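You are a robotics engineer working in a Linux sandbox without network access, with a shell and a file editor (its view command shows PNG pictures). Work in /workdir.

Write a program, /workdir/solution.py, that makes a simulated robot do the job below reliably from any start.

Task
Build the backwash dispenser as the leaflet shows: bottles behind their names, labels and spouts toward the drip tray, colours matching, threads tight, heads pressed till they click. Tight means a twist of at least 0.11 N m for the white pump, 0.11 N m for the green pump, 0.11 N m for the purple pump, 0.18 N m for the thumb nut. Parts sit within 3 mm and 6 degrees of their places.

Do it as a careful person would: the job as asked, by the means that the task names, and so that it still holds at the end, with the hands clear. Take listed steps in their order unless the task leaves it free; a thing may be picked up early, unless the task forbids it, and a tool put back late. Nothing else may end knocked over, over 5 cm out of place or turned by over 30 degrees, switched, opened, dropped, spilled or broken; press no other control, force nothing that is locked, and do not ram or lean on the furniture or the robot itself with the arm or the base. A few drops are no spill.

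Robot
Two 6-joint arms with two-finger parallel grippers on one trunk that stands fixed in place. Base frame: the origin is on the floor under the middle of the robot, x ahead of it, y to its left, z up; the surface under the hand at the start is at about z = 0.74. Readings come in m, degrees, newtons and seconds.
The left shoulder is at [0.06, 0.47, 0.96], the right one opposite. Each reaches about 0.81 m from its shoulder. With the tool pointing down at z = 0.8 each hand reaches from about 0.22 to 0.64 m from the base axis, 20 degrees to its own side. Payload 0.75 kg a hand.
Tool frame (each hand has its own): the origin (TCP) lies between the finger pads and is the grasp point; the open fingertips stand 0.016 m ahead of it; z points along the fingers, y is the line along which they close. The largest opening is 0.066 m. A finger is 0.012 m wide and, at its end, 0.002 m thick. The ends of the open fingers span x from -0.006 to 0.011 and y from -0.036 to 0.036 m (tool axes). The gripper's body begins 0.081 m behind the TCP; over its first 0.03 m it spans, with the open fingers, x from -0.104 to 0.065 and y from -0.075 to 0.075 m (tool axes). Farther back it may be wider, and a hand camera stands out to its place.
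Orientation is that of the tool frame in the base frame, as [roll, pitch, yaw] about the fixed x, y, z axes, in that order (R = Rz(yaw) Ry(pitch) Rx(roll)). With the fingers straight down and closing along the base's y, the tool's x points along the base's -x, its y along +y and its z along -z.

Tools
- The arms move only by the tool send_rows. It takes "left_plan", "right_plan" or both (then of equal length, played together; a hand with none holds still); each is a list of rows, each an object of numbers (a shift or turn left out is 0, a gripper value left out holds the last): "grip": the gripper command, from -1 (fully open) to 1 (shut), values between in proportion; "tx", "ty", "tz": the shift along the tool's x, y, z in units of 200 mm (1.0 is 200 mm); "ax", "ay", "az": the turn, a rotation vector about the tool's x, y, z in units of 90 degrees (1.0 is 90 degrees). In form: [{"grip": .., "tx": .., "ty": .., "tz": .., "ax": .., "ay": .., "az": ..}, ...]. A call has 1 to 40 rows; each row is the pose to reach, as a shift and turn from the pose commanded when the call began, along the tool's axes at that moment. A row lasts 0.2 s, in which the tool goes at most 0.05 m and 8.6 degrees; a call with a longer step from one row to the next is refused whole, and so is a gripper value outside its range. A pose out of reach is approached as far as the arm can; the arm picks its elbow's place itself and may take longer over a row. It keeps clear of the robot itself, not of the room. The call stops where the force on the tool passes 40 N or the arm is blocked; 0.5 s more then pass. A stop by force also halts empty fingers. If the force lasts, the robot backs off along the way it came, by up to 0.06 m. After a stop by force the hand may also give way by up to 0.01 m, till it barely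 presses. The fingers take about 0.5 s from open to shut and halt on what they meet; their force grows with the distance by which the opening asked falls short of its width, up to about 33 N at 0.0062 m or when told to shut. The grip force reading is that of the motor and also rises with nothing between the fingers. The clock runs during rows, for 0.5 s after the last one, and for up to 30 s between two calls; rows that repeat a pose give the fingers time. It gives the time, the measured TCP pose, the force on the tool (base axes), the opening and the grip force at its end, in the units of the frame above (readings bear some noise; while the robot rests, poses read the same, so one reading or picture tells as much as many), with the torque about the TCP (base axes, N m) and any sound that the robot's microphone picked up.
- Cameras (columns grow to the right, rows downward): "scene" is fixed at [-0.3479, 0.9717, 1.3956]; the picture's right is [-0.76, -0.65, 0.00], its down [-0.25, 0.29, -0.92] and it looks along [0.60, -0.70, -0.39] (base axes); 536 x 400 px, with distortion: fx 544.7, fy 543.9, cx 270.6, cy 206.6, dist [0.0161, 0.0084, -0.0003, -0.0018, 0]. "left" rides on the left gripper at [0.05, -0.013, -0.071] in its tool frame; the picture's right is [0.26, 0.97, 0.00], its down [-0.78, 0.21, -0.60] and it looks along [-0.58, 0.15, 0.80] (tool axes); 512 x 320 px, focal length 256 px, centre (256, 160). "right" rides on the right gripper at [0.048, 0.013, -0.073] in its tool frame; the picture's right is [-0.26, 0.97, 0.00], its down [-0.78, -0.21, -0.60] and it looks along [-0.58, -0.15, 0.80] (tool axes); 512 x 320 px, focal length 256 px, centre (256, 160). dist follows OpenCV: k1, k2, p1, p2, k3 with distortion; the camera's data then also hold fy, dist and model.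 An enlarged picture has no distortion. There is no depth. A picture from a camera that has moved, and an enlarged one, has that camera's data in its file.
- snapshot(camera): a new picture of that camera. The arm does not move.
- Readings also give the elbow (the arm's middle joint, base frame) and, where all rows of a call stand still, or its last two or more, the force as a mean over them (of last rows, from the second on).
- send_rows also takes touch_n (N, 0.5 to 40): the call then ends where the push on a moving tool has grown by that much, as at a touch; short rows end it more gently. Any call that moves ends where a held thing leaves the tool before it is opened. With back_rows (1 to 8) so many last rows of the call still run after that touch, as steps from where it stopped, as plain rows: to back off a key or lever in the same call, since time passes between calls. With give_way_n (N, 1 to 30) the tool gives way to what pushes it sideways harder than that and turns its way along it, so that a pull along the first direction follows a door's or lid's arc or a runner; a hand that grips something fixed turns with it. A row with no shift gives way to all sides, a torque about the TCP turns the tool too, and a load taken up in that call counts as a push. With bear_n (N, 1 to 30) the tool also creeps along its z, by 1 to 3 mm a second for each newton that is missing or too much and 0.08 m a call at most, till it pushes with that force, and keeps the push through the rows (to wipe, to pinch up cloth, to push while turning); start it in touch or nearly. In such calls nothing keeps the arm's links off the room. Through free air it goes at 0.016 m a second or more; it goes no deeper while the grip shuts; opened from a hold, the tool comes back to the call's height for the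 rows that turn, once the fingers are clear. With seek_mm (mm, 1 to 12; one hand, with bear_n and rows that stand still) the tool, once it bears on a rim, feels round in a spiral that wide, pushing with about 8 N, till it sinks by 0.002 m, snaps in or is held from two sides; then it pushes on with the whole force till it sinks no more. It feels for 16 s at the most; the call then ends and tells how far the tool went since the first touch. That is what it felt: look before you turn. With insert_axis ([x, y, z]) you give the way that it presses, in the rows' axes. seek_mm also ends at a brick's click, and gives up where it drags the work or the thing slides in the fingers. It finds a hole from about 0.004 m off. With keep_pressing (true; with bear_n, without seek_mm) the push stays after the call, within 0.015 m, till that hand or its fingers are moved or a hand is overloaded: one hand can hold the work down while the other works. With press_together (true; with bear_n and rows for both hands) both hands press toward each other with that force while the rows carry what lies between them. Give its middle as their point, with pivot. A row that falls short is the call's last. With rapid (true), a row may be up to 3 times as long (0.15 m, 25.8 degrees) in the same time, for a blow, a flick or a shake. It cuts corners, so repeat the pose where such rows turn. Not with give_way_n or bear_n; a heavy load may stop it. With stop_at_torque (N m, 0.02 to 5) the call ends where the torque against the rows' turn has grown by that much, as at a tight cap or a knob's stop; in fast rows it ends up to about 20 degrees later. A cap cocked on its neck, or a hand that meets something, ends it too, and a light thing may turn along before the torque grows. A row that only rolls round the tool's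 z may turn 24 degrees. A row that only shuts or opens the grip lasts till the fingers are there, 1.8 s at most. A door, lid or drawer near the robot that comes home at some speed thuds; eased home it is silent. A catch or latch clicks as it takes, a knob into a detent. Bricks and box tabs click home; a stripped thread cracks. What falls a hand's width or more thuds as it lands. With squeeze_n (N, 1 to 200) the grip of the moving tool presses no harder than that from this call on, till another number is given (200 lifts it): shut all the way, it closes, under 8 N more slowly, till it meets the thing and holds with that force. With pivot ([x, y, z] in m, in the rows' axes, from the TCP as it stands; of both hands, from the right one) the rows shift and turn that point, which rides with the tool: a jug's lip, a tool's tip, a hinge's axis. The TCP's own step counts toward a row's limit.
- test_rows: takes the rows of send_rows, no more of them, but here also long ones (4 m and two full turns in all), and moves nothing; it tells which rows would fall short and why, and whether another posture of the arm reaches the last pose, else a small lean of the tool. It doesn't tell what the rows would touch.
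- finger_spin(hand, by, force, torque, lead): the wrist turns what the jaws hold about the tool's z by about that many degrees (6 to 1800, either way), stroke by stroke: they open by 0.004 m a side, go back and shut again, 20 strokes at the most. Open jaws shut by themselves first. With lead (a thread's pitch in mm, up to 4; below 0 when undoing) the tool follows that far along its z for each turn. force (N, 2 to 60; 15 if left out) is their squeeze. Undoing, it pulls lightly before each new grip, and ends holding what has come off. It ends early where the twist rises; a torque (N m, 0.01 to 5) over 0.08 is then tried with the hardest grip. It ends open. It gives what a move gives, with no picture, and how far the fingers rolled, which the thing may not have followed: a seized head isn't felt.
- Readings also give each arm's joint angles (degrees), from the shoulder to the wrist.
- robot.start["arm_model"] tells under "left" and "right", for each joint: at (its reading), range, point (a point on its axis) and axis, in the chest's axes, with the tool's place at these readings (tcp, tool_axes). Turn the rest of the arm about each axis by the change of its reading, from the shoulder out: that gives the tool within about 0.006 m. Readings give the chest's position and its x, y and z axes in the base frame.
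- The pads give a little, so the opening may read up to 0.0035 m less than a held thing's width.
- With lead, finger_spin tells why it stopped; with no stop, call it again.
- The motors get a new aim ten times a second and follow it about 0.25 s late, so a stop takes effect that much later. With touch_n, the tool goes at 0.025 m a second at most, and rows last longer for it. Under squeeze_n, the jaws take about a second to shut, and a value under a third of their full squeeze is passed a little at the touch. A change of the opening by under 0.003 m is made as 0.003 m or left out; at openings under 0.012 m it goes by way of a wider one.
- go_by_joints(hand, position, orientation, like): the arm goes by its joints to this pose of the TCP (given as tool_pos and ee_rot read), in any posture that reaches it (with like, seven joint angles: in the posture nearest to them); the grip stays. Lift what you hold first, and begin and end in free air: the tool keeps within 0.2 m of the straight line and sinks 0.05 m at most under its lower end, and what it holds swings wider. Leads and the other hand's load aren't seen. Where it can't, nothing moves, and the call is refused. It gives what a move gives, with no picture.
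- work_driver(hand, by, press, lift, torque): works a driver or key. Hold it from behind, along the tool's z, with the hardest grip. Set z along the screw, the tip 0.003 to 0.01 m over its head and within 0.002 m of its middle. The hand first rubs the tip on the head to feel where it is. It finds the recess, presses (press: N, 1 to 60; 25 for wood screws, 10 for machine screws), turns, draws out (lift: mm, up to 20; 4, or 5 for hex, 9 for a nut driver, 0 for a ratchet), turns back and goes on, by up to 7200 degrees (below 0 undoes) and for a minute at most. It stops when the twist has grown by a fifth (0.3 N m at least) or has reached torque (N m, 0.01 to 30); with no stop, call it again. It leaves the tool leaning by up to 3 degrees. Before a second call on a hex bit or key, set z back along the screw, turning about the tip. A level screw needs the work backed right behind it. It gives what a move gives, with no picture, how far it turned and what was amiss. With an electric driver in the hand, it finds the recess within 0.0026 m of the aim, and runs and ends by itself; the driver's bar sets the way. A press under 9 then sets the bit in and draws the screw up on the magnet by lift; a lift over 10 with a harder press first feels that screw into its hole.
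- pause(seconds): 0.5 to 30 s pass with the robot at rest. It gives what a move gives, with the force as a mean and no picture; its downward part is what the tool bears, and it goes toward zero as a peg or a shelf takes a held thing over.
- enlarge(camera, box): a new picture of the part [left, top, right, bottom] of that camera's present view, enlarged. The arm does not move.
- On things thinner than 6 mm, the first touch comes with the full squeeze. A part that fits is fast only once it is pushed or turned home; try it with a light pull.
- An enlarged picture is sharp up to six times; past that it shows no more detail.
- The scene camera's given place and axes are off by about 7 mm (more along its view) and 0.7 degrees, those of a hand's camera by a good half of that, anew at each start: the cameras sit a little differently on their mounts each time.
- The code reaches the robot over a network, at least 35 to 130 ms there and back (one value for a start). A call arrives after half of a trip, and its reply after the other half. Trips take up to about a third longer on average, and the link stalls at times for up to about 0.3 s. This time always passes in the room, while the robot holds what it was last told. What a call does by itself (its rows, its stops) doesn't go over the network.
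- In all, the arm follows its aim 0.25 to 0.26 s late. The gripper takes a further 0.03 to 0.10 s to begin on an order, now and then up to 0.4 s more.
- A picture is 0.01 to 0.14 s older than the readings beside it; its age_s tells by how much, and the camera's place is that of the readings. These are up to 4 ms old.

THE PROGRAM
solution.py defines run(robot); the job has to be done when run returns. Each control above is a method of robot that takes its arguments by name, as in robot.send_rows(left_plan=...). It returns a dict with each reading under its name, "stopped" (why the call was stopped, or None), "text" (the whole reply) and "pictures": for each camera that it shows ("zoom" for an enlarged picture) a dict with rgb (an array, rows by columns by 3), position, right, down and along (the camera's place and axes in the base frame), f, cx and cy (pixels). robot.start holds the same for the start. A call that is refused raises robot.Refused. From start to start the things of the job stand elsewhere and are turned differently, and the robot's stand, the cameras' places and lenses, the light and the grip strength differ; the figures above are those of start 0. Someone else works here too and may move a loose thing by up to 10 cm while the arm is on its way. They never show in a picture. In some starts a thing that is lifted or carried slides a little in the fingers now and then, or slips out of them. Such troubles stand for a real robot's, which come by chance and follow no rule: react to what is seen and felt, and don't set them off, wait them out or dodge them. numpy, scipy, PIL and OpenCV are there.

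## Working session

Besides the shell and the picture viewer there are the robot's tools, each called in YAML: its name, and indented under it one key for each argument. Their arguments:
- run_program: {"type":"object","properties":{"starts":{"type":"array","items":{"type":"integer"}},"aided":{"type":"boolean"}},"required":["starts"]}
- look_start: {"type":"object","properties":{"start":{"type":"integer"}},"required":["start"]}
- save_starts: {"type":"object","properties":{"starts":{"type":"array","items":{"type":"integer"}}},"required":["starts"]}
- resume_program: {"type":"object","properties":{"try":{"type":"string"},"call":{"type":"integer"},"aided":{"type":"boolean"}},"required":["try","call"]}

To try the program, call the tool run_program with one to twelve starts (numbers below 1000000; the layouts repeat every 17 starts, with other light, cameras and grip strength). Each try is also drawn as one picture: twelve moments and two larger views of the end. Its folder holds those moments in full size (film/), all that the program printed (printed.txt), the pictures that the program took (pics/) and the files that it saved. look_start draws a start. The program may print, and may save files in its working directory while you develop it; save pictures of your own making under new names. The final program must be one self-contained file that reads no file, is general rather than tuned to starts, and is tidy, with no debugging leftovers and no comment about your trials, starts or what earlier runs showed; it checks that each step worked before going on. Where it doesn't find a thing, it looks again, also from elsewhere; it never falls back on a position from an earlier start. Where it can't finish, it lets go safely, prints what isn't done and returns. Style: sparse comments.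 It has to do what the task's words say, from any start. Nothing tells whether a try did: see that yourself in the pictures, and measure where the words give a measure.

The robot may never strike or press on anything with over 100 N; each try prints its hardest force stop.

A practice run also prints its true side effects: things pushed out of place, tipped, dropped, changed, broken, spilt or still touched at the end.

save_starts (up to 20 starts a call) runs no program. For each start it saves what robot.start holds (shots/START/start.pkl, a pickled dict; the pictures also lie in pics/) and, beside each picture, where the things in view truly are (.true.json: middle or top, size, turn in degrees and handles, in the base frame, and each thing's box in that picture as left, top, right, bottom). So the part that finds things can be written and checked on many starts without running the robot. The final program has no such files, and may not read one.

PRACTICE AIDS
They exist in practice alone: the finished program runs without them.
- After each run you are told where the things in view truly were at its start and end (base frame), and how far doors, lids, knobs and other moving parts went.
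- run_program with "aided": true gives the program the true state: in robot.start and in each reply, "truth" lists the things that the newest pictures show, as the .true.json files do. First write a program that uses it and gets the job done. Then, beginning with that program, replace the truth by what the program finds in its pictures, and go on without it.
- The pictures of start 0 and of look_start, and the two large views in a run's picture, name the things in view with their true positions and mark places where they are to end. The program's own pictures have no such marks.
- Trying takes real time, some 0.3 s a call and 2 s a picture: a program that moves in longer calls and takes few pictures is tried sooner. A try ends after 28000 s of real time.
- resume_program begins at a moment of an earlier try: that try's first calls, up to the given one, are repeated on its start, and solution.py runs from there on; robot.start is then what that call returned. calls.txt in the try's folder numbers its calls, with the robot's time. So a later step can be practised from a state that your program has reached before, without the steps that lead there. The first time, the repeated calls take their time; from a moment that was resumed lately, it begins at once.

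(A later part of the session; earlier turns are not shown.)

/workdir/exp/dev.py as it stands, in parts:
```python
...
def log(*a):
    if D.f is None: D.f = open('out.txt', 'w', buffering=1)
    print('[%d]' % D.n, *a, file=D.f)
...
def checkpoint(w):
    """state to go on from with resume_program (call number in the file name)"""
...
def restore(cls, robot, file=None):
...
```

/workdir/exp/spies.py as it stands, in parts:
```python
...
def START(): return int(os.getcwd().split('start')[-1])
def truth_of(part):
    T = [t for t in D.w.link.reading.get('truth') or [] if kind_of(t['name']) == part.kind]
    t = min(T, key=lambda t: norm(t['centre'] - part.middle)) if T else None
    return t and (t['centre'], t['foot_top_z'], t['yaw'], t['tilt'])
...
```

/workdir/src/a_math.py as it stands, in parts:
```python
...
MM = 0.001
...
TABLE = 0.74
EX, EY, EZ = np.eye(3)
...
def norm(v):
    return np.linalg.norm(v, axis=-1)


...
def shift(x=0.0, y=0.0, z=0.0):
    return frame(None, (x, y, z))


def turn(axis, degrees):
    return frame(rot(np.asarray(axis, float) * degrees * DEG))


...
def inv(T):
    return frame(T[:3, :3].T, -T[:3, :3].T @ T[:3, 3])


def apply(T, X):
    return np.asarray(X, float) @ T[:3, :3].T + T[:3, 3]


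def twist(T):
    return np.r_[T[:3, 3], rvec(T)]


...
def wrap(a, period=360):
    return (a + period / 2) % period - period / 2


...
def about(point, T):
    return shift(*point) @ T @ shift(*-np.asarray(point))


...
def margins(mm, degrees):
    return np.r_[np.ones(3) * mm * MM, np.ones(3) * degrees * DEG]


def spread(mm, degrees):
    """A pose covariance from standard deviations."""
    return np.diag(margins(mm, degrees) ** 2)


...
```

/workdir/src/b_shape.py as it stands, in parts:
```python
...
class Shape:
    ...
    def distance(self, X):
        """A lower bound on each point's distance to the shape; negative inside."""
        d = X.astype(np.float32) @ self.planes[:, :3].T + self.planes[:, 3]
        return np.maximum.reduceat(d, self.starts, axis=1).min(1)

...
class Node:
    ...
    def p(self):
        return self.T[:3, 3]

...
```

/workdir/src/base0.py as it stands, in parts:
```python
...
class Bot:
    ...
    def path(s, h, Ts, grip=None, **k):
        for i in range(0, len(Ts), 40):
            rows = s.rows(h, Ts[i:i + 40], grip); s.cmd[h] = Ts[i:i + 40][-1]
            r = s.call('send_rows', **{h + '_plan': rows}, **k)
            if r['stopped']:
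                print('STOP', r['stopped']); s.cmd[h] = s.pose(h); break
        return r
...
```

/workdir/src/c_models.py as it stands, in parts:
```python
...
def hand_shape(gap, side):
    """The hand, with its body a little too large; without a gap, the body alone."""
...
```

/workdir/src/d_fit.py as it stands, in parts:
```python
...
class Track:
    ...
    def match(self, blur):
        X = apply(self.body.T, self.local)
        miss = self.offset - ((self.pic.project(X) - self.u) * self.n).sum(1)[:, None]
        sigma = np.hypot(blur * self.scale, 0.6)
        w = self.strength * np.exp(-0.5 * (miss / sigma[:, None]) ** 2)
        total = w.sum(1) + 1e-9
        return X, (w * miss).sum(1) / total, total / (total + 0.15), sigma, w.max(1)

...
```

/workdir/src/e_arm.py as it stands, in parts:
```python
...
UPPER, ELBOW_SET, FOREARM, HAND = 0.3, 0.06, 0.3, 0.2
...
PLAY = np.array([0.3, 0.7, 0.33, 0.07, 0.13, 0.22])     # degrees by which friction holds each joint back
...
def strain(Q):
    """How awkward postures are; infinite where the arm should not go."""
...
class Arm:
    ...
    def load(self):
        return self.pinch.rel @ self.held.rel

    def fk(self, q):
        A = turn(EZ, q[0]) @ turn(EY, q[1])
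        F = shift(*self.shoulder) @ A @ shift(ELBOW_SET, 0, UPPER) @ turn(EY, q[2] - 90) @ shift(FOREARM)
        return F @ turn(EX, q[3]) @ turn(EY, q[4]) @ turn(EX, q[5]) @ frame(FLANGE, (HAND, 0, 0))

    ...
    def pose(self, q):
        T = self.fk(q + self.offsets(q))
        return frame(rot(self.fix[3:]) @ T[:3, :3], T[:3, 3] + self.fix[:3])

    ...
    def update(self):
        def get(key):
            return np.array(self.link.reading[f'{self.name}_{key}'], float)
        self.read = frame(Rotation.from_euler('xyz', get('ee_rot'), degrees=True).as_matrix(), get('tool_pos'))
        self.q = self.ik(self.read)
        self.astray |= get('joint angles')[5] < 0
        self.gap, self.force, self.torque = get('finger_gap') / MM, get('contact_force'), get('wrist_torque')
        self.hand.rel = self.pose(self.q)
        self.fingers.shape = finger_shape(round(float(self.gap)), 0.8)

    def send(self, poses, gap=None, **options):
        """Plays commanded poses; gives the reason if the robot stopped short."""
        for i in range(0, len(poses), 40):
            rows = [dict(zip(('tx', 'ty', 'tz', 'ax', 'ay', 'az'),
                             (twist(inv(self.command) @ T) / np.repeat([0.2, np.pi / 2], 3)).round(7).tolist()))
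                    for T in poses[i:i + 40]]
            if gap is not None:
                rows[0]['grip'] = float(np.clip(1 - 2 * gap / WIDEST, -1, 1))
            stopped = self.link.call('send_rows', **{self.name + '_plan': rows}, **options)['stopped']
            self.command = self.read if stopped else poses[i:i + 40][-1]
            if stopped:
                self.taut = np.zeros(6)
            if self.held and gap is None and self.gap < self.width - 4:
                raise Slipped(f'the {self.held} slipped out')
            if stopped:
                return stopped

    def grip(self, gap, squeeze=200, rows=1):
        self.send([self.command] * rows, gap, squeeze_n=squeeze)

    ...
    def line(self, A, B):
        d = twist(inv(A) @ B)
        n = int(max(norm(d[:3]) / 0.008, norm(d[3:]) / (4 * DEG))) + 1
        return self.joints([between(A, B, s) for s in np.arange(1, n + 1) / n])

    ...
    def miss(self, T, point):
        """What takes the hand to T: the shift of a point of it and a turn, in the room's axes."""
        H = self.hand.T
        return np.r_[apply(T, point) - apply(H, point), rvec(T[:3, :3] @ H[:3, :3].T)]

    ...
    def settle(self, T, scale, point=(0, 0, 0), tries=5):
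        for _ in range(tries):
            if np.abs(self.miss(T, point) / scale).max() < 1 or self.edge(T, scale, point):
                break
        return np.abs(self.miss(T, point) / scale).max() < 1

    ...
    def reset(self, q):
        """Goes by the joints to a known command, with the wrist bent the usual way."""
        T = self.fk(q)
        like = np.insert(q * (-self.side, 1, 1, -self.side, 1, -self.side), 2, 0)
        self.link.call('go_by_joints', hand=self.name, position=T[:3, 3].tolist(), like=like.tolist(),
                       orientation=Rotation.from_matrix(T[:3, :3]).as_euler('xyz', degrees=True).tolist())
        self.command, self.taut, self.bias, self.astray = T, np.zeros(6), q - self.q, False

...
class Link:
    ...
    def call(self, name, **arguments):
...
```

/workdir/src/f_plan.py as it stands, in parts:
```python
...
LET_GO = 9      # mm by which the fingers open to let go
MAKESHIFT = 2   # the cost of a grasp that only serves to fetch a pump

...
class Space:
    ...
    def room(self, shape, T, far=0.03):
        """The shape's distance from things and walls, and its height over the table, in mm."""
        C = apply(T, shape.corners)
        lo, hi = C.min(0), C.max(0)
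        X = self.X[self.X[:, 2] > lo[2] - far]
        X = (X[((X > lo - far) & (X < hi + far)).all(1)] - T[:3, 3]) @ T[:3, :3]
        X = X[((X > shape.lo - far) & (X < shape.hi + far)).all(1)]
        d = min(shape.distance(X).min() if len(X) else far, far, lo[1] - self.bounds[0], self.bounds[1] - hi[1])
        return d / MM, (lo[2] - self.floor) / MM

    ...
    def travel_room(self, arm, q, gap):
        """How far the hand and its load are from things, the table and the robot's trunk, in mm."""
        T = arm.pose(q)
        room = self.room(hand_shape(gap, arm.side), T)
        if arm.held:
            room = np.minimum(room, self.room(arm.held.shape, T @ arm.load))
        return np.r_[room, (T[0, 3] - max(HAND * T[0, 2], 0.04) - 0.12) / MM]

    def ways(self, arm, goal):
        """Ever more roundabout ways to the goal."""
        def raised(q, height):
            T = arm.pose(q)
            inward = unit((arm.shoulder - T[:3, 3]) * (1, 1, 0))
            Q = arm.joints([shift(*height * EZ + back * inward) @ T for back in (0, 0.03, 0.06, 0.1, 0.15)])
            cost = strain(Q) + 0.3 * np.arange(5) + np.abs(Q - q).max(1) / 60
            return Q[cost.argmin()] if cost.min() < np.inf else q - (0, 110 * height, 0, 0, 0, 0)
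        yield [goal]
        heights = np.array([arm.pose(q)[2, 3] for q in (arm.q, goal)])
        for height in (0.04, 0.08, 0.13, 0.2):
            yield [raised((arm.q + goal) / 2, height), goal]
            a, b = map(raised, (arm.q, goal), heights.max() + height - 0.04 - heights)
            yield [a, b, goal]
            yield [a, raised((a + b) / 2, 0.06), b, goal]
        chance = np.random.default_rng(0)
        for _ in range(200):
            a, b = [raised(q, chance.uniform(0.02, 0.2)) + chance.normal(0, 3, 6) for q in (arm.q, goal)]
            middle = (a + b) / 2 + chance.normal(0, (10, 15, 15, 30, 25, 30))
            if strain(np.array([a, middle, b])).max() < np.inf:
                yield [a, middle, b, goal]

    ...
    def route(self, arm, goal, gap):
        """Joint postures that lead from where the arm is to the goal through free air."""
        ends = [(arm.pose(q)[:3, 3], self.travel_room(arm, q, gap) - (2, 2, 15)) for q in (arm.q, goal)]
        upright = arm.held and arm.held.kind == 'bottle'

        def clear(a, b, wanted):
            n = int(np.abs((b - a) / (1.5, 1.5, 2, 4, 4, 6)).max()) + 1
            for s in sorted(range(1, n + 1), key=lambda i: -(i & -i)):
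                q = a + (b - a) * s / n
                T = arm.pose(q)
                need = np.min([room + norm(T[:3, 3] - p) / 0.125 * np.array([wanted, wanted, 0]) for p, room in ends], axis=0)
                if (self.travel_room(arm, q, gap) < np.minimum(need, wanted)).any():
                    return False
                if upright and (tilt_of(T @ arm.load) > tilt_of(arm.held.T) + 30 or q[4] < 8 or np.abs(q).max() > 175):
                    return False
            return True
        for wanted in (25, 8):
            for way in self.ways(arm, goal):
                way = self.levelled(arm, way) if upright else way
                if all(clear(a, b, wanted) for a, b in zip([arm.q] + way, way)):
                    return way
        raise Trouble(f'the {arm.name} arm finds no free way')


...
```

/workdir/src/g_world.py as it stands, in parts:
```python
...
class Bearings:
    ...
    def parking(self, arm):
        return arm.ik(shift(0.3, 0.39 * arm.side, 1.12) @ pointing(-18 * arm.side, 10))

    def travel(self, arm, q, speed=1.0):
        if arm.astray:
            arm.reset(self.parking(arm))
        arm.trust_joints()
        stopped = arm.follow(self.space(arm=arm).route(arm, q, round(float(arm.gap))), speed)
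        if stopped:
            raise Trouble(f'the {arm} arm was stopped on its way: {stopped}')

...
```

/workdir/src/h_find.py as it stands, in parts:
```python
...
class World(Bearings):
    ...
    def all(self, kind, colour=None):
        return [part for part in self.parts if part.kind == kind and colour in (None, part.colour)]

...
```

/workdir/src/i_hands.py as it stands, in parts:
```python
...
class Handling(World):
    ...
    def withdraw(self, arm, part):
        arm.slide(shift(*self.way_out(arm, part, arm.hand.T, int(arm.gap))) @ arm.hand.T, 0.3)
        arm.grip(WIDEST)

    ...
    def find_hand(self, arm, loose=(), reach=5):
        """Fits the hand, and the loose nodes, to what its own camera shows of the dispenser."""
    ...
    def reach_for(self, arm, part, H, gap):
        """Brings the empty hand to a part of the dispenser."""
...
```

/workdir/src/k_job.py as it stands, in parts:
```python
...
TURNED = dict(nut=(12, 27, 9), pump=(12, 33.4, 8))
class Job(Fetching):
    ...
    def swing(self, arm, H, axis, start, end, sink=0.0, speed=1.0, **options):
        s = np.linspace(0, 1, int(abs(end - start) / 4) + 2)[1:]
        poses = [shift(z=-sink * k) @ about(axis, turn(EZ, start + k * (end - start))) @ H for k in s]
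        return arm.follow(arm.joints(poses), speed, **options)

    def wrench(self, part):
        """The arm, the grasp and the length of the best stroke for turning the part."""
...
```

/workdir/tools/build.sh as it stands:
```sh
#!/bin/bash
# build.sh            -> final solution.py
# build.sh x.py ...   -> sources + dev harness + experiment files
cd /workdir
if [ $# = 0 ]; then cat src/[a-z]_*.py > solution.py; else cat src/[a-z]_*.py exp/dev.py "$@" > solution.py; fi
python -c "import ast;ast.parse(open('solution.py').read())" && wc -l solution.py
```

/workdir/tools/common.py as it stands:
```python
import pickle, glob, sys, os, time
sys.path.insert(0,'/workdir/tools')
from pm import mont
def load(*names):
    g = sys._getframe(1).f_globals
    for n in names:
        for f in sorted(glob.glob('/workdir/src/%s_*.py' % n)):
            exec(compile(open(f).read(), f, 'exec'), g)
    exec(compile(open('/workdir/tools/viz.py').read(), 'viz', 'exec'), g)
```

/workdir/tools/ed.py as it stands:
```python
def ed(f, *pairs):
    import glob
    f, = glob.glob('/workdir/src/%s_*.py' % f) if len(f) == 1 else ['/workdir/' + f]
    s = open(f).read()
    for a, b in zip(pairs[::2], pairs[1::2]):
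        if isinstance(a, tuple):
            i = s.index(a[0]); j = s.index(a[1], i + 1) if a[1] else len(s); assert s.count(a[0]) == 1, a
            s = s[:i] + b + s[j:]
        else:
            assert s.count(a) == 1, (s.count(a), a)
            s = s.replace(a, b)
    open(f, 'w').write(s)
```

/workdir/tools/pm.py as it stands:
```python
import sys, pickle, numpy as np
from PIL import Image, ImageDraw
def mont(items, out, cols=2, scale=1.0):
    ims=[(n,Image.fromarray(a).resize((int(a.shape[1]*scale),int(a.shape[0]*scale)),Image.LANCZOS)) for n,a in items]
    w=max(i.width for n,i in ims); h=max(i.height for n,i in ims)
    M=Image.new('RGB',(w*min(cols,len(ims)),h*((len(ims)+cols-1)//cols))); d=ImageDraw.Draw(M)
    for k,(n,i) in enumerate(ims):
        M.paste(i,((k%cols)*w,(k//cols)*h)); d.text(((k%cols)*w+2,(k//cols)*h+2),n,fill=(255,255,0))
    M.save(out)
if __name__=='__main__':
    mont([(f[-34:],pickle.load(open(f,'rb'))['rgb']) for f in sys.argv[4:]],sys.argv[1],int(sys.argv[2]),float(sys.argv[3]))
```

View /workdir/tmp/a.png

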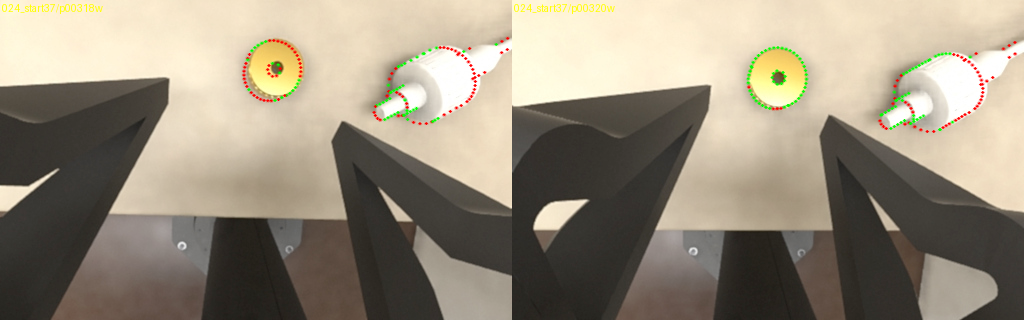

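```bash
cd /workdir && python - <<'E'
import pickle, numpy as np, glob, re, collections
L=pickle.load(open('runs/024_start37/log.pkl','rb'))['calls']
for c in L:
    if c['n'] in (321,): print([l for l in c['text'].splitlines() if not re.match(r'(left_|right_|clock|chest)',l)], c.keys())
C=collections.Counter()
for f in glob.glob('runs/02[14]_*/log.pkl')+glob.glob('runs/018_*/log.pkl'):
    for c in pickle.load(open(f,'rb'))['calls']:
        for l in c['text'].splitlines():
            if not re.match(r'(left_|right_|clock|chest)',l): C[re.sub(r'[-\d.]+','#',l)[:230]]+=1
        for a,cmd in c.get('cmd',{}).items():
            d=cmd[-1]-c['q'][a]
            if np.abs(d).max()>3.2 and len(cmd)>2: print(f[5:16],c['n'],a,d.round(0),c['q'][a].round(),c[a+'_tool_pos'])
for k,v in C.most_common(12): print(v,k)
E
```

```text
["left hand out of reach, approached as far as the arm can: row 2 (row 2: the arm would meet the robot's body; short by 0.006 m and 0.0 degrees)", "left joints allow a turn about the tool's z of: [80.0, -10.0]"] dict_keys(['n', 'name', 'cmd', 'q', 'opt', 'stopped', 'text', 'clock', 'left_tool_pos', 'left_ee_rot', 'left_contact_force', 'left_wrist_torque', 'left_finger_gap', 'left_grasp_force', 'left_joint angles', 'left_elbow', 'left hand out of reach, approached as far as the arm can', 'right_tool_pos', 'right_ee_rot', 'right_contact_force', 'right_wrist_torque', 'right_finger_gap', 'right_grasp_force', 'right_joint angles', 'right_elbow', "left joints allow a turn about the tool's z of", 'chest position', 'chest axes'])
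024_start37 321 left [ 3.  8. -6.  4. -5. -1.] [-69.  37.  95.  41.  38.  95.] [0.3184, 0.024, 0.7932]
024_start37 327 left [ 4.  8. -4.  6. -9. -2.] [-70.  30.  96.  39.  44.  96.] [0.3099, 0.0319, 0.8387]
024_start37 329 left [ 4.  8. -4.  2. -8.  0.] [-69.  35.  78.  31.  68.  64.] [0.3326, 0.0317, 0.8847]
024_start37 332 left [ 4.  8. -4.  6. -9. -2.] [-70.  31.  96.  37.  44.  98.] [0.3064, 0.034, 0.8294]
024_start37 334 left [ 5. 10. -7.  5. -8. -2.] [-69.  34.  96.  41.  40.  94.] [0.3238, 0.0302, 0.814]
024_start37 336 left [ 5. 11. -9.  5. -7. -1.] [-67.  37.  95.  42.  37.  94.] [0.333, 0.0325, 0.7908]
024_start37 342 left [ 4.  8. -5.  5. -9. -2.] [-70.  30.  96.  39.  44.  96.] [0.3114, 0.0308, 0.8406]
024_start37 344 left [ 4.  8. -5.  3. -8. -1.] [-69.  36.  78.  39.  65. 126.] [0.3528, 0.0259, 0.883]
024_start37 347 left [ 4.  8. -4.  6. -9. -3.] [-70.  30.  95.  38.  44.  97.] [0.3088, 0.0282, 0.8419]
024_start37 349 left [ 5. 10. -7.  5. -8. -2.] [-69.  34.  95.  41.  40.  94.] [0.3234, 0.0289, 0.8153]
024_start37 351 left [ 5. 11. -9.  5. -7. -1.] [-67.  37.  95.  42.  38.  94.] [0.3337, 0.0322, 0.7902]
024_start37 357 left [ 4.  8. -4.  6. -9. -2.] [-70.  30.  96.  39.  44.  96.] [0.3104, 0.0323, 0.8396]
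024_start37 359 left [ 4.  7. -4.  2. -9.  1.] [-68.  30.  87.  30.  52. 123.] [0.3264, 0.0195, 0.8763]
024_start37 362 left [  4.   4.   3.   1. -11.  -3.] [-79.  35.  62.  40. 105.  37.] [0.2682, 0.0508, 0.9941]
024_start37 365 left [ 4.  9. -6.  1. -7.  4.] [-63.  38.  74.  11.  81.  48.] [0.3057, 0.0713, 0.8588]
024_start37 368 left [  3.  13. -14.  -1.   1.   4.] [-42.  40.  77. -30.  65. -70.] [0.3791, 0.0635, 0.8324]
024_start37 370 left [  2.  13. -15.  -0.   1.   4.] [-45.  43.  79. -34.  66. -69.] [0.336, 0.0515, 0.8079]
024_start37 372 left [  2.  13. -16.  -0.   1.   4.] [-46.  45.  79. -33.  64. -69.] [0.3271, 0.048, 0.7855]
024_start37 378 left [  2.  13. -15.  -1.   1.   4.] [-43.  41.  78. -32.  71. -70.] [0.3493, 0.0672, 0.8343]
024_start37 380 left [  2.  10. -12.  -1.  -1.   5.] [ -48.   40.   71.  -28.   73. -102.] [0.338, 0.0287, 0.8632]
024_start37 383 left [  4.   6.   1. -12.  -9.  16.] [ -53.    7.   95.  -13.   40. -135.] [0.3493, 0.0437, 1.0311]
024_start37 385 left [ 4.  8. -4. -5. -3. 10.] [ -51.   27.   74.  -38.   60. -104.] [0.3276, -0.0285, 0.9927]
024_start37 388 left [  2.  13. -13.  -2.   2.   5.] [ -37.   34.   92.  -56.   50. -135.] [0.3985, 0.0597, 0.8568]
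024_start37 391 left [ 3. 11. -9. -6. -2. 11.] [ -47.   28.  101.  -37.   41. -101.] [0.3275, 0.0673, 0.8304]
024_start37 393 left [  3.  13. -11.  -7.  -1.  11.] [ -47.   31.  101.  -40.   34. -101.] [0.3445, 0.055, 0.8137]
024_start37 395 left [  3.  13. -12.  -6.   0.  10.] [-49.  35.  99. -43.  32. -99.] [0.3376, 0.045, 0.7894]
024_start37 401 left [ 4. 11. -9. -7. -2. 12.] [ -46.   27.  101.  -38.   39. -102.] [0.341, 0.0666, 0.8407]
024_start39 355 left [ 0.  1. -4. -0.  2. -1.] [-25.  55.  28. -16.  93.  57.] [0.5746, 0.1711, 0.9304]
018_start35 131 right [ 2.  7. -5. -0. -5.  1.] [44. 61. 18. -3. 61.  9.] [0.5839, 0.0184, 0.9638]
018_start35 222 right [ 2.  8. -9. -1. -3.  1.] [43. 59. 21. -2. 59.  9.] [0.5844, 0.016, 0.9651]
018_start35 223 right [  3.   9. -13.  -1.  -0.   1.] [44. 59. 26. -3. 56.  9.] [0.5817, 0.0149, 0.9366]
018_start35 224 right [  2.  10. -14.  -0.  -0.   0.] [44. 58. 27. -3. 56.  9.] [0.5802, 0.0119, 0.9299]
018_start35 225 right [  3.   9. -11.  -1.  -1.   1.] [43. 58. 23. -3. 58.  9.] [0.5836, 0.0152, 0.9584]
018_start35 226 right [  3.   9. -11.  -0.  -2.   1.] [44. 58. 24. -3. 57.  9.] [0.5807, 0.0214, 0.9579]
018_start35 227 right [  3.   9. -10.  -0.  -2.   1.] [44. 58. 24. -3. 58.  9.] [0.575, 0.0226, 0.956]
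018_start35 228 right [ 2.  9. -9. -1. -3.  1.] [44. 59. 21. -3. 59.  9.] [0.5822, 0.0186, 0.9595]
018_start35 229 right [  2.   7. -10.  -1.  -2.   1.] [43. 59. 23. -3. 58.  9.] [0.5846, 0.0132, 0.9513]
018_start35 230 right [  3.   9. -13.  -1.  -1.   1.] [44. 59. 26. -3. 57.  9.] [0.5762, 0.0187, 0.9335]
018_start35 231 right [  2.  10. -13.  -1.  -1.   1.] [43. 59. 26. -3. 57.  9.] [0.5843, 0.0113, 0.9373]
018_start35 232 right [ 2.  8. -9. -1. -3.  1.] [43. 59. 22. -3. 58.  9.] [0.5871, 0.0128, 0.9604]
018_start35 233 right [ 2.  8. -9. -0. -3.  0.] [43. 59. 21. -3. 58.  9.] [0.5885, 0.0141, 0.9652]
018_start35 234 right [ 2.  7. -9. -1. -3.  1.] [43. 60. 21. -3. 58.  9.] [0.5879, 0.0139, 0.9557]
018_start35 235 right [  2.   9. -11.  -0.  -2.   0.] [44. 59. 24. -3. 58.  9.] [0.5729, 0.0219, 0.9352]
018_start35 236 right [ 2.  7. -6. -0. -4.  1.] [43. 60. 19. -3. 60.  9.] [0.5871, 0.0164, 0.97]
018_start35 237 right [ 2.  6. -7. -0. -4.  1.] [43. 60. 20. -3. 60.  8.] [0.5853, 0.0147, 0.9587]
018_start35 238 right [  3.   8. -10.  -1.  -3.   1.] [43. 60. 22. -3. 58.  8.] [0.5861, 0.0158, 0.9469]
018_start35 239 right [ 2.  7. -9. -0. -3.  1.] [43. 60. 22. -3. 58.  8.] [0.585, 0.0151, 0.9459]
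018_start35 240 right [ 3.  7. -7. -1. -4.  1.] [44. 60. 19. -2. 60.  8.] [0.579, 0.0223, 0.9686]
018_start35 241 right [ 2.  7. -8. -1. -3.  1.] [43. 60. 21. -3. 59.  8.] [0.5854, 0.016, 0.961]
018_start35 242 right [  3.   8. -11.  -1.  -2.   1.] [44. 59. 23. -3. 57.  8.] [0.578, 0.022, 0.9456]
018_start35 243 right [ 2.  8. -9. -0. -3.  1.] [44. 60. 21. -3. 59.  9.] [0.5784, 0.0224, 0.954]
018_start35 244 right [  2.   8. -11.  -0.  -1.   1.] [44. 60. 24. -3. 57. 10.] [0.5806, 0.0213, 0.9423]
018_start35 245 right [  2.   9. -13.  -0.  -1.   0.] [44. 59. 25. -3. 56.  9.] [0.5772, 0.0208, 0.9336]
018_start35 246 right [ 2.  7. -8. -1. -3.  1.] [44. 60. 21. -3. 59.  9.] [0.5812, 0.0194, 0.9514]
018_start35 247 right [  2.   9. -10.  -0.  -2.   1.] [44. 59. 23. -3. 58.  9.] [0.5786, 0.0202, 0.9536]
018_start35 248 right [  2.   8. -11.  -0.  -2.   1.] [44. 59. 23. -3. 58.  9.] [0.5785, 0.0207, 0.9469]
018_start35 249 right [  2.   7. -10.  -1.  -2.   1.] [44. 60. 22. -3. 58.  9.] [0.5833, 0.0161, 0.9496]
018_start35 250 right [  2.   9. -11.  -0.  -1.   1.] [44. 58. 24. -4. 57.  9.] [0.5842, 0.0154, 0.9564]
018_start35 251 right [ 2.  7. -9. -1. -2.  1.] [44. 60. 22. -3. 58.  9.] [0.5832, 0.0168, 0.9413]
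018_start35 252 right [ 3.  7. -8. -1. -3.  1.] [44. 60. 21. -2. 58.  9.] [0.5821, 0.0193, 0.9503]
018_start35 253 right [  2.   8. -10.  -0.  -2.   1.] [44. 60. 23. -3. 58.  9.] [0.5826, 0.0168, 0.9463]
018_start35 254 right [  2.   8. -10.  -0.  -2.   0.] [44. 59. 23. -3. 58.  9.] [0.5817, 0.0168, 0.9463]
018_start35 255 right [ 2.  8. -9. -0. -2.  1.] [44. 59. 22. -3. 58.  9.] [0.5829, 0.0177, 0.958]
018_start35 256 right [  2.   8. -11.  -0.  -2.   1.] [44. 59. 24. -3. 58.  9.] [0.5781, 0.0187, 0.945]
018_start35 257 right [  2.   9. -12.  -0.  -1.   0.] [44. 58. 25. -3. 57.  9.] [0.5813, 0.0158, 0.9523]
018_start35 258 right [  2.   9. -11.  -0.  -2.   1.] [44. 58. 24. -3. 57.  9.] [0.5823, 0.0168, 0.9609]
018_start35 259 right [  2.  10. -12.  -0.  -1.   1.] [44. 58. 25. -3. 57. 10.] [0.5792, 0.0181, 0.9543]
018_start35 260 right [  2.   9. -11.  -1.  -2.   1.] [44. 58. 24. -3. 57.  9.] [0.5824, 0.0165, 0.9594]
018_start35 261 right [  2.   9. -12.  -0.  -1.   0.] [44. 59. 25. -3. 57.  9.] [0.5798, 0.0187, 0.9474]
018_start35 262 right [ 2.  8. -9. -1. -3.  1.] [44. 59. 21. -3. 59.  9.] [0.5795, 0.0195, 0.9607]
018_start35 263 right [  2.   8. -11.  -0.  -2.   1.] [44. 59. 24. -3. 57.  9.] [0.5803, 0.0187, 0.9454]
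018_start35 264 right [ 2.  8. -9. -0. -3.  1.] [44. 59. 23. -3. 59.  9.] [0.5816, 0.0158, 0.9481]
018_start35 265 right [ 2.  9. -9. -0. -3.  1.] [43. 58. 22. -3. 59.  9.] [0.5829, 0.0129, 0.9611]
018_start35 266 right [  2.   8. -10.  -0.  -2.   1.] [44. 59. 23. -3. 58.  9.] [0.5815, 0.0186, 0.948]
018_start35 267 right [  2.   8. -10.  -1.  -2.   1.] [44. 59. 23. -3. 58.  9.] [0.5829, 0.0172, 0.9511]
018_start35 268 right [  2.   8. -11.  -0.  -1.   1.] [44. 59. 24. -3. 57.  9.] [0.5784, 0.0194, 0.9428]
018_start35 269 right [  2.   8. -11.  -0.  -1.   1.] [44. 59. 24. -3. 57.  9.] [0.583, 0.0165, 0.9462]
018_start35 270 right [  2.   8. -12.  -0.  -1.   1.] [44. 59. 25. -3. 57.  9.] [0.5776, 0.0197, 0.9413]
018_start35 271 right [  3.   8. -11.  -1.  -1.   1.] [43. 59. 24. -3. 57.  9.] [0.5853, 0.0149, 0.9459]
018_start35 272 right [ 2.  8. -9. -0. -2.  1.] [44. 59. 22. -3. 58.  9.] [0.5825, 0.0184, 0.9574]
018_start35 273 right [  2.   8. -11.  -0.  -2.   1.] [44. 60. 24. -3. 58.  9.] [0.5791, 0.0177, 0.941]
018_start35 274 right [ 2.  8. -9. -0. -3.  1.] [44. 60. 22. -3. 58.  9.] [0.5808, 0.0187, 0.9453]
018_start35 275 right [  2.   9. -11.  -0.  -2.   1.] [44. 59. 24. -3. 57.  9.] [0.5782, 0.0198, 0.9463]
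1320 left joints allow a turn about the tool's z of: [#, #]
821 right joints allow a turn about the tool's z of: [#, #]
817 taken
462 # times; it has an f, cx and cy of its own
101 stops so far: #, the hardest at # N
3 left hand out of reach, approached as far as the arm can: row # (row #: the arm would meet the robot's body; short by # m and # degrees)
1 stopped in row # (left hand): the force on the tool passed its limit at # N (the readings are from after the stop); the commanded pose is now the measured one
1 right hand out of reach, approached as far as the arm can: row # (row #: the arm is stretched; short by # m and # degrees)
```

```bash
cd /workdir && cat > exp/e15.py <<'E'
@guarded
def run(robot):
    w = restore(Job, robot); arm = w.arms[START() % 2]
    w.travel(arm, np.array([-50 * arm.side, 30, 75, 0, 70, 0.]))
    ch = np.random.default_rng(START()); out = []
    t0 = time.time()
    while len(out) < 900 and time.time() - t0 < 400:
        q = ch.uniform((-85, -20, 50, -110, 15, -150), (0, 65, 145, 110, 120, 150)) * (arm.side, 1, 1, 1, 1, 1)
        T = arm.fk(q); C = apply(T, hand_shape(66, arm.side).corners)
        if strain(q) < 4 and 0.745 < T[2, 3] < 1.05 and T[0, 3] > 0.2 and T[2, 2] < -0.4 and 0.06 < C[:, 0].min() < 0.24:
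            row = dict(zip(('tx', 'ty', 'tz', 'ax', 'ay', 'az'), (twist(inv(arm.command) @ T) / np.repeat([0.2, np.pi / 2], 3)).tolist()))
            try: out.append((q, T, robot.test_rows(**{arm.name + '_plan': [row]})['text']))
            except robot.Refused as e: log(e)
    pickle.dump(out, open('trunk.pkl', 'wb'))
E
tools/build.sh exp/spies.py exp/e15.py
```

```text
2309 solution.py
```

run_program:
  starts: [36,37]
  aided: true

```text
start 36: the program ran to its end; ended at 52 s after 905 calls; force stops 0; side effects: none; picture: runs/025_start36/film.png
truly, at the start (base frame, m): shampoo refill bottle middle [0.517, 0.334, 0.802], turned -85.0 degrees; conditioner refill bottle middle [0.525, 0.501, 0.802], turned -10.0 degrees; toner refill bottle middle [0.532, 0.232, 0.802], turned -130.0 degrees; locking bar middle [0.648, 0.342, 0.758], turned -93.0 degrees; drip tray middle [0.433, -0.097, 0.749], turned 82.0 degrees; drip grid middle [0.371, 0.336, 0.755], turned 88.0 degrees; white pump middle [0.41, -0.349, 0.752], turned 175.0 degrees; white pump head middle [0.497, -0.28, 0.749], turned -78.0 degrees; green pump middle [0.383, -0.25, 0.752], turned 148.0 degrees; green pump head middle [0.495, -0.416, 0.749], turned 27.0 degrees; purple pump middle [0.645, -0.273, 0.756], turned -93.0 degrees; purple pump head middle [0.533, -0.194, 0.749], turned 54.0 degrees; thumb nut middle [0.358, -0.361, 0.748], turned 86.0 degrees; thumb nut middle [0.345, -0.423, 0.748], turned 5.0 degrees; dispenser stand middle [0.574, 0.021, 0.804], turned -93.0 degrees; pump holder middle [0.613, -0.282, 0.796], turned -93.0 degrees
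truly, at the end (base frame, m): shampoo refill bottle middle [0.517, 0.334, 0.802], turned -85.0 degrees; conditioner refill bottle middle [0.525, 0.501, 0.802], turned -10.0 degrees; toner refill bottle middle [0.532, 0.232, 0.802], turned -130.0 degrees; locking bar middle [0.648, 0.342, 0.758], turned -93.0 degrees; drip tray middle [0.433, -0.097, 0.749], turned 82.0 degrees; drip grid middle [0.371, 0.336, 0.755], turned 88.0 degrees; white pump middle [0.41, -0.349, 0.752], turned 175.0 degrees; white pump head middle [0.497, -0.28, 0.749], turned -78.0 degrees; green pump middle [0.383, -0.25, 0.752], turned 148.0 degrees; green pump head middle [0.495, -0.416, 0.749], turned 27.0 degrees; purple pump middle [0.645, -0.273, 0.756], turned -93.0 degrees; purple pump head middle [0.533, -0.194, 0.749], turned 54.0 degrees; thumb nut middle [0.358, -0.361, 0.748], turned 86.0 degrees; thumb nut middle [0.345, -0.423, 0.748], turned 5.0 degrees; dispenser stand middle [0.574, 0.021, 0.804], turned -93.0 degrees; bar rest middle [0.648, 0.342, 0.747], turned -93.0 degrees

start 37: the program ran to its end; ended at 60 s after 905 calls; force stops 0; side effects: none; picture: runs/025_start37/film.png
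truly, at the start (base frame, m): shampoo refill bottle middle [0.472, 0.313, 0.802], turned -81.0 degrees; conditioner refill bottle middle [0.392, 0.344, 0.802], turned 121.0 degrees; toner refill bottle middle [0.409, 0.141, 0.802], turned -81.0 degrees; locking bar middle [0.576, 0.284, 0.758], turned -97.0 degrees; drip tray middle [0.391, -0.148, 0.749], turned -92.0 degrees; drip grid middle [0.285, -0.088, 0.755], turned 85.0 degrees; white pump middle [0.601, -0.5, 0.752], turned 1.0 degrees; white pump head middle [0.342, -0.294, 0.749], turned -98.0 degrees; green pump middle [0.339, -0.456, 0.752], turned -64.0 degrees; green pump head middle [0.465, -0.398, 0.749], turned -89.0 degrees; purple pump middle [0.276, -0.436, 0.755], turned 69.0 degrees; purple pump head middle [0.459, -0.288, 0.749], turned 60.0 degrees; thumb nut middle [0.269, -0.384, 0.748], turned -100.0 degrees; thumb nut middle [0.528, -0.492, 0.748], turned 112.0 degrees; pump holder middle [0.57, -0.333, 0.796], turned -93.0 degrees; dispenser stand middle [0.529, -0.031, 0.804], turned -93.0 degrees
truly, at the end (base frame, m): shampoo refill bottle middle [0.472, 0.313, 0.802], turned -81.0 degrees; conditioner refill bottle middle [0.392, 0.344, 0.802], turned 121.0 degrees; toner refill bottle middle [0.409, 0.141, 0.802], turned -81.0 degrees; locking bar middle [0.576, 0.284, 0.758], turned -97.0 degrees; drip tray middle [0.391, -0.148, 0.749], turned -92.0 degrees; drip grid middle [0.285, -0.088, 0.755], turned 85.0 degrees; white pump middle [0.601, -0.5, 0.752], turned 1.0 degrees; white pump head middle [0.342, -0.294, 0.749], turned -98.0 degrees; green pump middle [0.339, -0.456, 0.752], turned -64.0 degrees; green pump head middle [0.465, -0.398, 0.749], turned -89.0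 degrees; purple pump middle [0.276, -0.436, 0.755], turned 69.0 degrees; purple pump head middle [0.459, -0.288, 0.749], turned 60.0 degrees; thumb nut middle [0.269, -0.384, 0.748], turned -100.0 degrees; thumb nut middle [0.528, -0.492, 0.748], turned 112.0 degrees; dispenser stand middle [0.529, -0.031, 0.804], turned -93.0 degrees; pump holder middle [0.57, -0.333, 0.796], turned -93.0 degrees
```

```bash
cd /workdir && cat > tmp/m25.py <<'E'
import sys; sys.path.insert(0,'tools')
from common import *; load(*'abcde')
import re, collections
np.set_printoptions(precision=3, suppress=True, linewidth=200)
D=[(1,)+d for d in pickle.load(open('runs/025_start36/trunk.pkl','rb'))]+[(-1,)+d for d in pickle.load(open('runs/025_start37/trunk.pkl','rb'))]
C=collections.Counter(re.sub(r'[-\d.]+','#',d[3])[:260] for d in D)
for k,v in C.most_common(8): print(v,k)
img=np.full((600,1200,3),255,np.uint8)
for s,q,T,t in D:
    bad='body' in t
    W=T[:3,3]-HAND*T[:3,2]; Cn=apply(T,hand_shape(66,s).corners); c=Cn[Cn[:,0].argmin()]
    for k,(a,b) in enumerate(((W[0],W[1]*s+.15),(c[0],c[1]*s+.15),(c[0],c[2]-.7))):
        cv2.circle(img,(int(a*1000)+400*k,600-int(b*1000)),2,(0,0,255) if bad else (0,160,0) if 'short' not in t or 'no row' in t.lower() else (200,200,200),-1)
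for k in range(12): cv2.line(img,(100*k,0),(100*k,600),(220,220,220))
cv2.imwrite('tmp/a.png',img)
E
python tmp/m25.py
```

```text
1603 every row is in reach
42 left hand would fall short: row # (row #: the arm would meet the robot's body; short by # m and # degrees; no clear posture reaches the last pose from here; it does with the tool turned by [#, #, #] degrees about the base axes)
35 left hand would fall short: row # (row #: joint # at its end (# is at the shoulder); short by # m and # degrees; another posture of the arm reaches the last pose)
34 right hand would fall short: row # (row #: joint # at its end (# is at the shoulder); short by # m and # degrees; another posture of the arm reaches the last pose)
33 right hand would fall short: row # (row #: the arm would meet the robot's body; short by # m and # degrees; no clear posture reaches the last pose from here; it does with the tool turned by [#, #, #] degrees about the base axes)
21 right hand would fall short: row # (row #: the arm would meet the robot's body; short by # m and # degrees; no clear posture reaches the last pose from here)
8 right hand would fall short: row # (row #: the arm can't take that pose from this posture; short by # m and # degrees; another posture of the arm reaches the last pose)
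7 left hand would fall short: row # (row #: the arm would meet the robot's body; short by # m and # degrees; no clear posture reaches the last pose from here)
```

View /workdir/tmp/a.png

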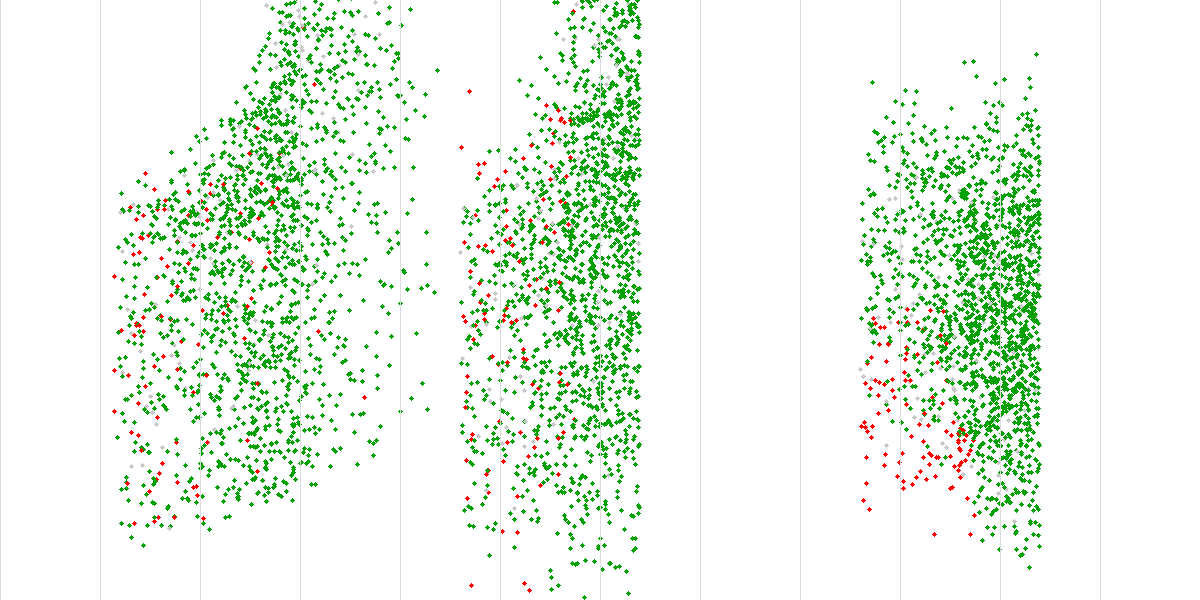

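```bash
cd /workdir
PYTHONPATH=tools python - <<'E'
from ed import ed
ed('f', "        d = min(shape.distance(X).min() if len(X) else far, far, lo[1] - self.bounds[0], self.bounds[1] - hi[1])\n",
 "        walls = lo[1] - self.bounds[0], self.bounds[1] - hi[1], max(lo[::2] - TRUNK)\n        d = min(shape.distance(X).min() if len(X) else far, far, *walls)\n",
 "MAKESHIFT = 2 ", "TRUNK = 0.178, 0.95     # x and z of the robot's own crossbeam\nMAKESHIFT = 2 ",
 ('        """How far the hand and its load', '    def ways'), '''        T = arm.pose(q)
        room = np.array(self.room(hand_shape(gap, arm.side), T))
        return np.minimum(room, self.room(arm.held.shape, T @ arm.load)) if arm.held else room

''', "self.travel_room(arm, q, gap) - (2, 2, 15))", "self.travel_room(arm, q, gap) - 2)",
 "norm(T[:3, 3] - p) / 0.125 * np.array([wanted, wanted, 0])", "norm(T[:3, 3] - p) / 0.125 * wanted")
ed('e', ('            stopped = self.link.call(', '            if self.held and gap'), '''            reply = self.link.call('send_rows', **{self.name + '_plan': rows}, **options)
            stopped = reply['stopped']
            self.command = self.read if stopped else poses[i:i + 40][-1]
            if stopped:
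                self.taut = np.zeros(6)
            elif 'out of reach' in reply['text']:
                stopped, self.astray, self.command = 'out of reach', True, self.fk(self.q + self.bias + self.taut * PLAY)
''', "        self.astray |= get('joint angles')[5] < 0\n", "        self.flipped = get('joint angles')[5] < 0\n")
ed('g', '''        if arm.astray:
            arm.reset(self.parking(arm))''', '''        if arm.astray or arm.flipped:
            arm.reset(self.parking(arm) if arm.flipped else arm.q)''')
E
cat > exp/e13.py <<'E'
def screw(w, part, extra):
    arm, G, arc = w.wrench(part); gap = int(TURNED[part.kind][1] + LET_GO)
    def H(): return shift(*part.p) @ G
    w.reach_for(arm, part, H(), gap); last = None; extra = list(extra); stuck = False
    for k in range(50):
        if stuck and not extra: break
        sq = extra.pop(0) if stuck else 12
        w.find_hand(arm, {part: spread((0.2, 0.2, 1), 0.01)})
        arm.settle(H(), margins(1.5, 2), tries=2)
        arm.grip(0, sq); t0 = arm.torque[2]
        w.swing(arm, shift(z=-MM) @ H(), part.p, 0, -arc, free=False)
        t = truth_of(part); turned = wrap(last - t[2]) if last is not None else 99; last = t[2]; stuck |= turned < arc / 2
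        log('S sq', sq, 'turned', turned, t[0], t[3], 'z %.1f' % ((part.p[2] - TABLE) / MM), 'miss', (arm.miss(about(part.p, turn(EZ, -arc)) @ H(), (0, 0, 0)) / margins(1, 1))[[0, 1, 2, 5]].round(1), arm.force, arm.torque, '%.1f' % arm.gap, w.link.reading[arm.name + '_grasp_force'])
        arm.grip(gap)
        w.swing(arm, H(), part.p, -arc, 0)
    w.withdraw(arm, part); checkpoint(w)
@guarded
def run(robot):
    w = restore(Job, robot, '/workdir/runs/024_start39/state00409.pkl')
    screw(w, w.all('nut')[0], (12, 5, 8, 12, 16, 22, 28, 200, 200))
E
tools/build.sh exp/spies.py exp/e13.py
```

```text
2317 solution.py
```

resume_program:
  try: "024_start39"
  call: 409
  aided: true

```text
start 39: the program ran to its end; ended at 815 s after 150 calls; force stops 0; side effects: none; picture: runs/026_start39/film.png
truly, at the start (base frame, m): shampoo refill bottle middle [0.489, 0.361, 0.802], turned -104.0 degrees; conditioner refill bottle middle [0.412, 0.49, 0.802], turned -46.0 degrees; toner refill bottle middle [0.504, 0.281, 0.802], turned -77.0 degrees; locking bar middle [0.627, 0.368, 0.758], turned -90.0 degrees; drip tray middle [0.339, -0.11, 0.749], turned -80.0 degrees; drip grid middle [0.346, 0.184, 0.755], turned -99.0 degrees; white pump middle [0.656, -0.515, 0.755], turned -65.0 degrees; white pump head middle [0.414, -0.29, 0.749], turned -56.0 degrees; green pump middle [0.645, 0.09, 0.755], turned 112.0 degrees; green pump head middle [0.485, -0.429, 0.749], turned 4.0 degrees; purple pump middle [0.408, -0.001, 0.755], turned 93.0 degrees; purple pump head middle [0.553, -0.152, 0.749], turned -85.0 degrees; thumb nut middle [0.42, -0.209, 0.748], turned -56.0 degrees; thumb nut middle [0.364, -0.398, 0.748], turned 87.0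 degrees; dispenser stand middle [0.537, 0.038, 0.804], turned -88.0 degrees; pump holder middle [0.627, -0.303, 0.796], turned -83.0 degrees
truly, at the end (base frame, m): shampoo refill bottle middle [0.564, 0.11, 0.814], turned -86.0 degrees; conditioner refill bottle middle [0.569, 0.04, 0.814], turned -86.0 degrees; toner refill bottle middle [0.574, -0.029, 0.814], turned -86.0 degrees; locking bar middle [0.568, 0.041, 0.852], turned -85.0 degrees; drip tray middle [0.508, 0.036, 0.761], turned -86.0 degrees; drip grid middle [0.509, 0.035, 0.771], turned -86.0 degrees; white pump middle [0.656, -0.515, 0.755], turned -65.0 degrees; white pump head middle [0.414, -0.29, 0.749], turned -56.0 degrees; green pump middle [0.37, 0.422, 0.752], turned 118.0 degrees; green pump head middle [0.485, -0.429, 0.749], turned 4.0 degrees; purple pump middle [0.408, -0.001, 0.755], turned 93.0 degrees; purple pump head middle [0.553, -0.152, 0.749], turned -85.0 degrees; thumb nut middle [0.558, 0.169, 0.864], turned 6.0 degrees; thumb nut middle [0.578, -0.087, 0.87], turned -42.0 degrees; dispenser stand middle [0.532, 0.038, 0.804], turned -86.0 degrees; bar rest middle [0.627, 0.368, 0.747], turned -90.0 degrees
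<run_path>.Trouble: send_rows was refused: row 14 steps farther than a row can; nothing moved
```

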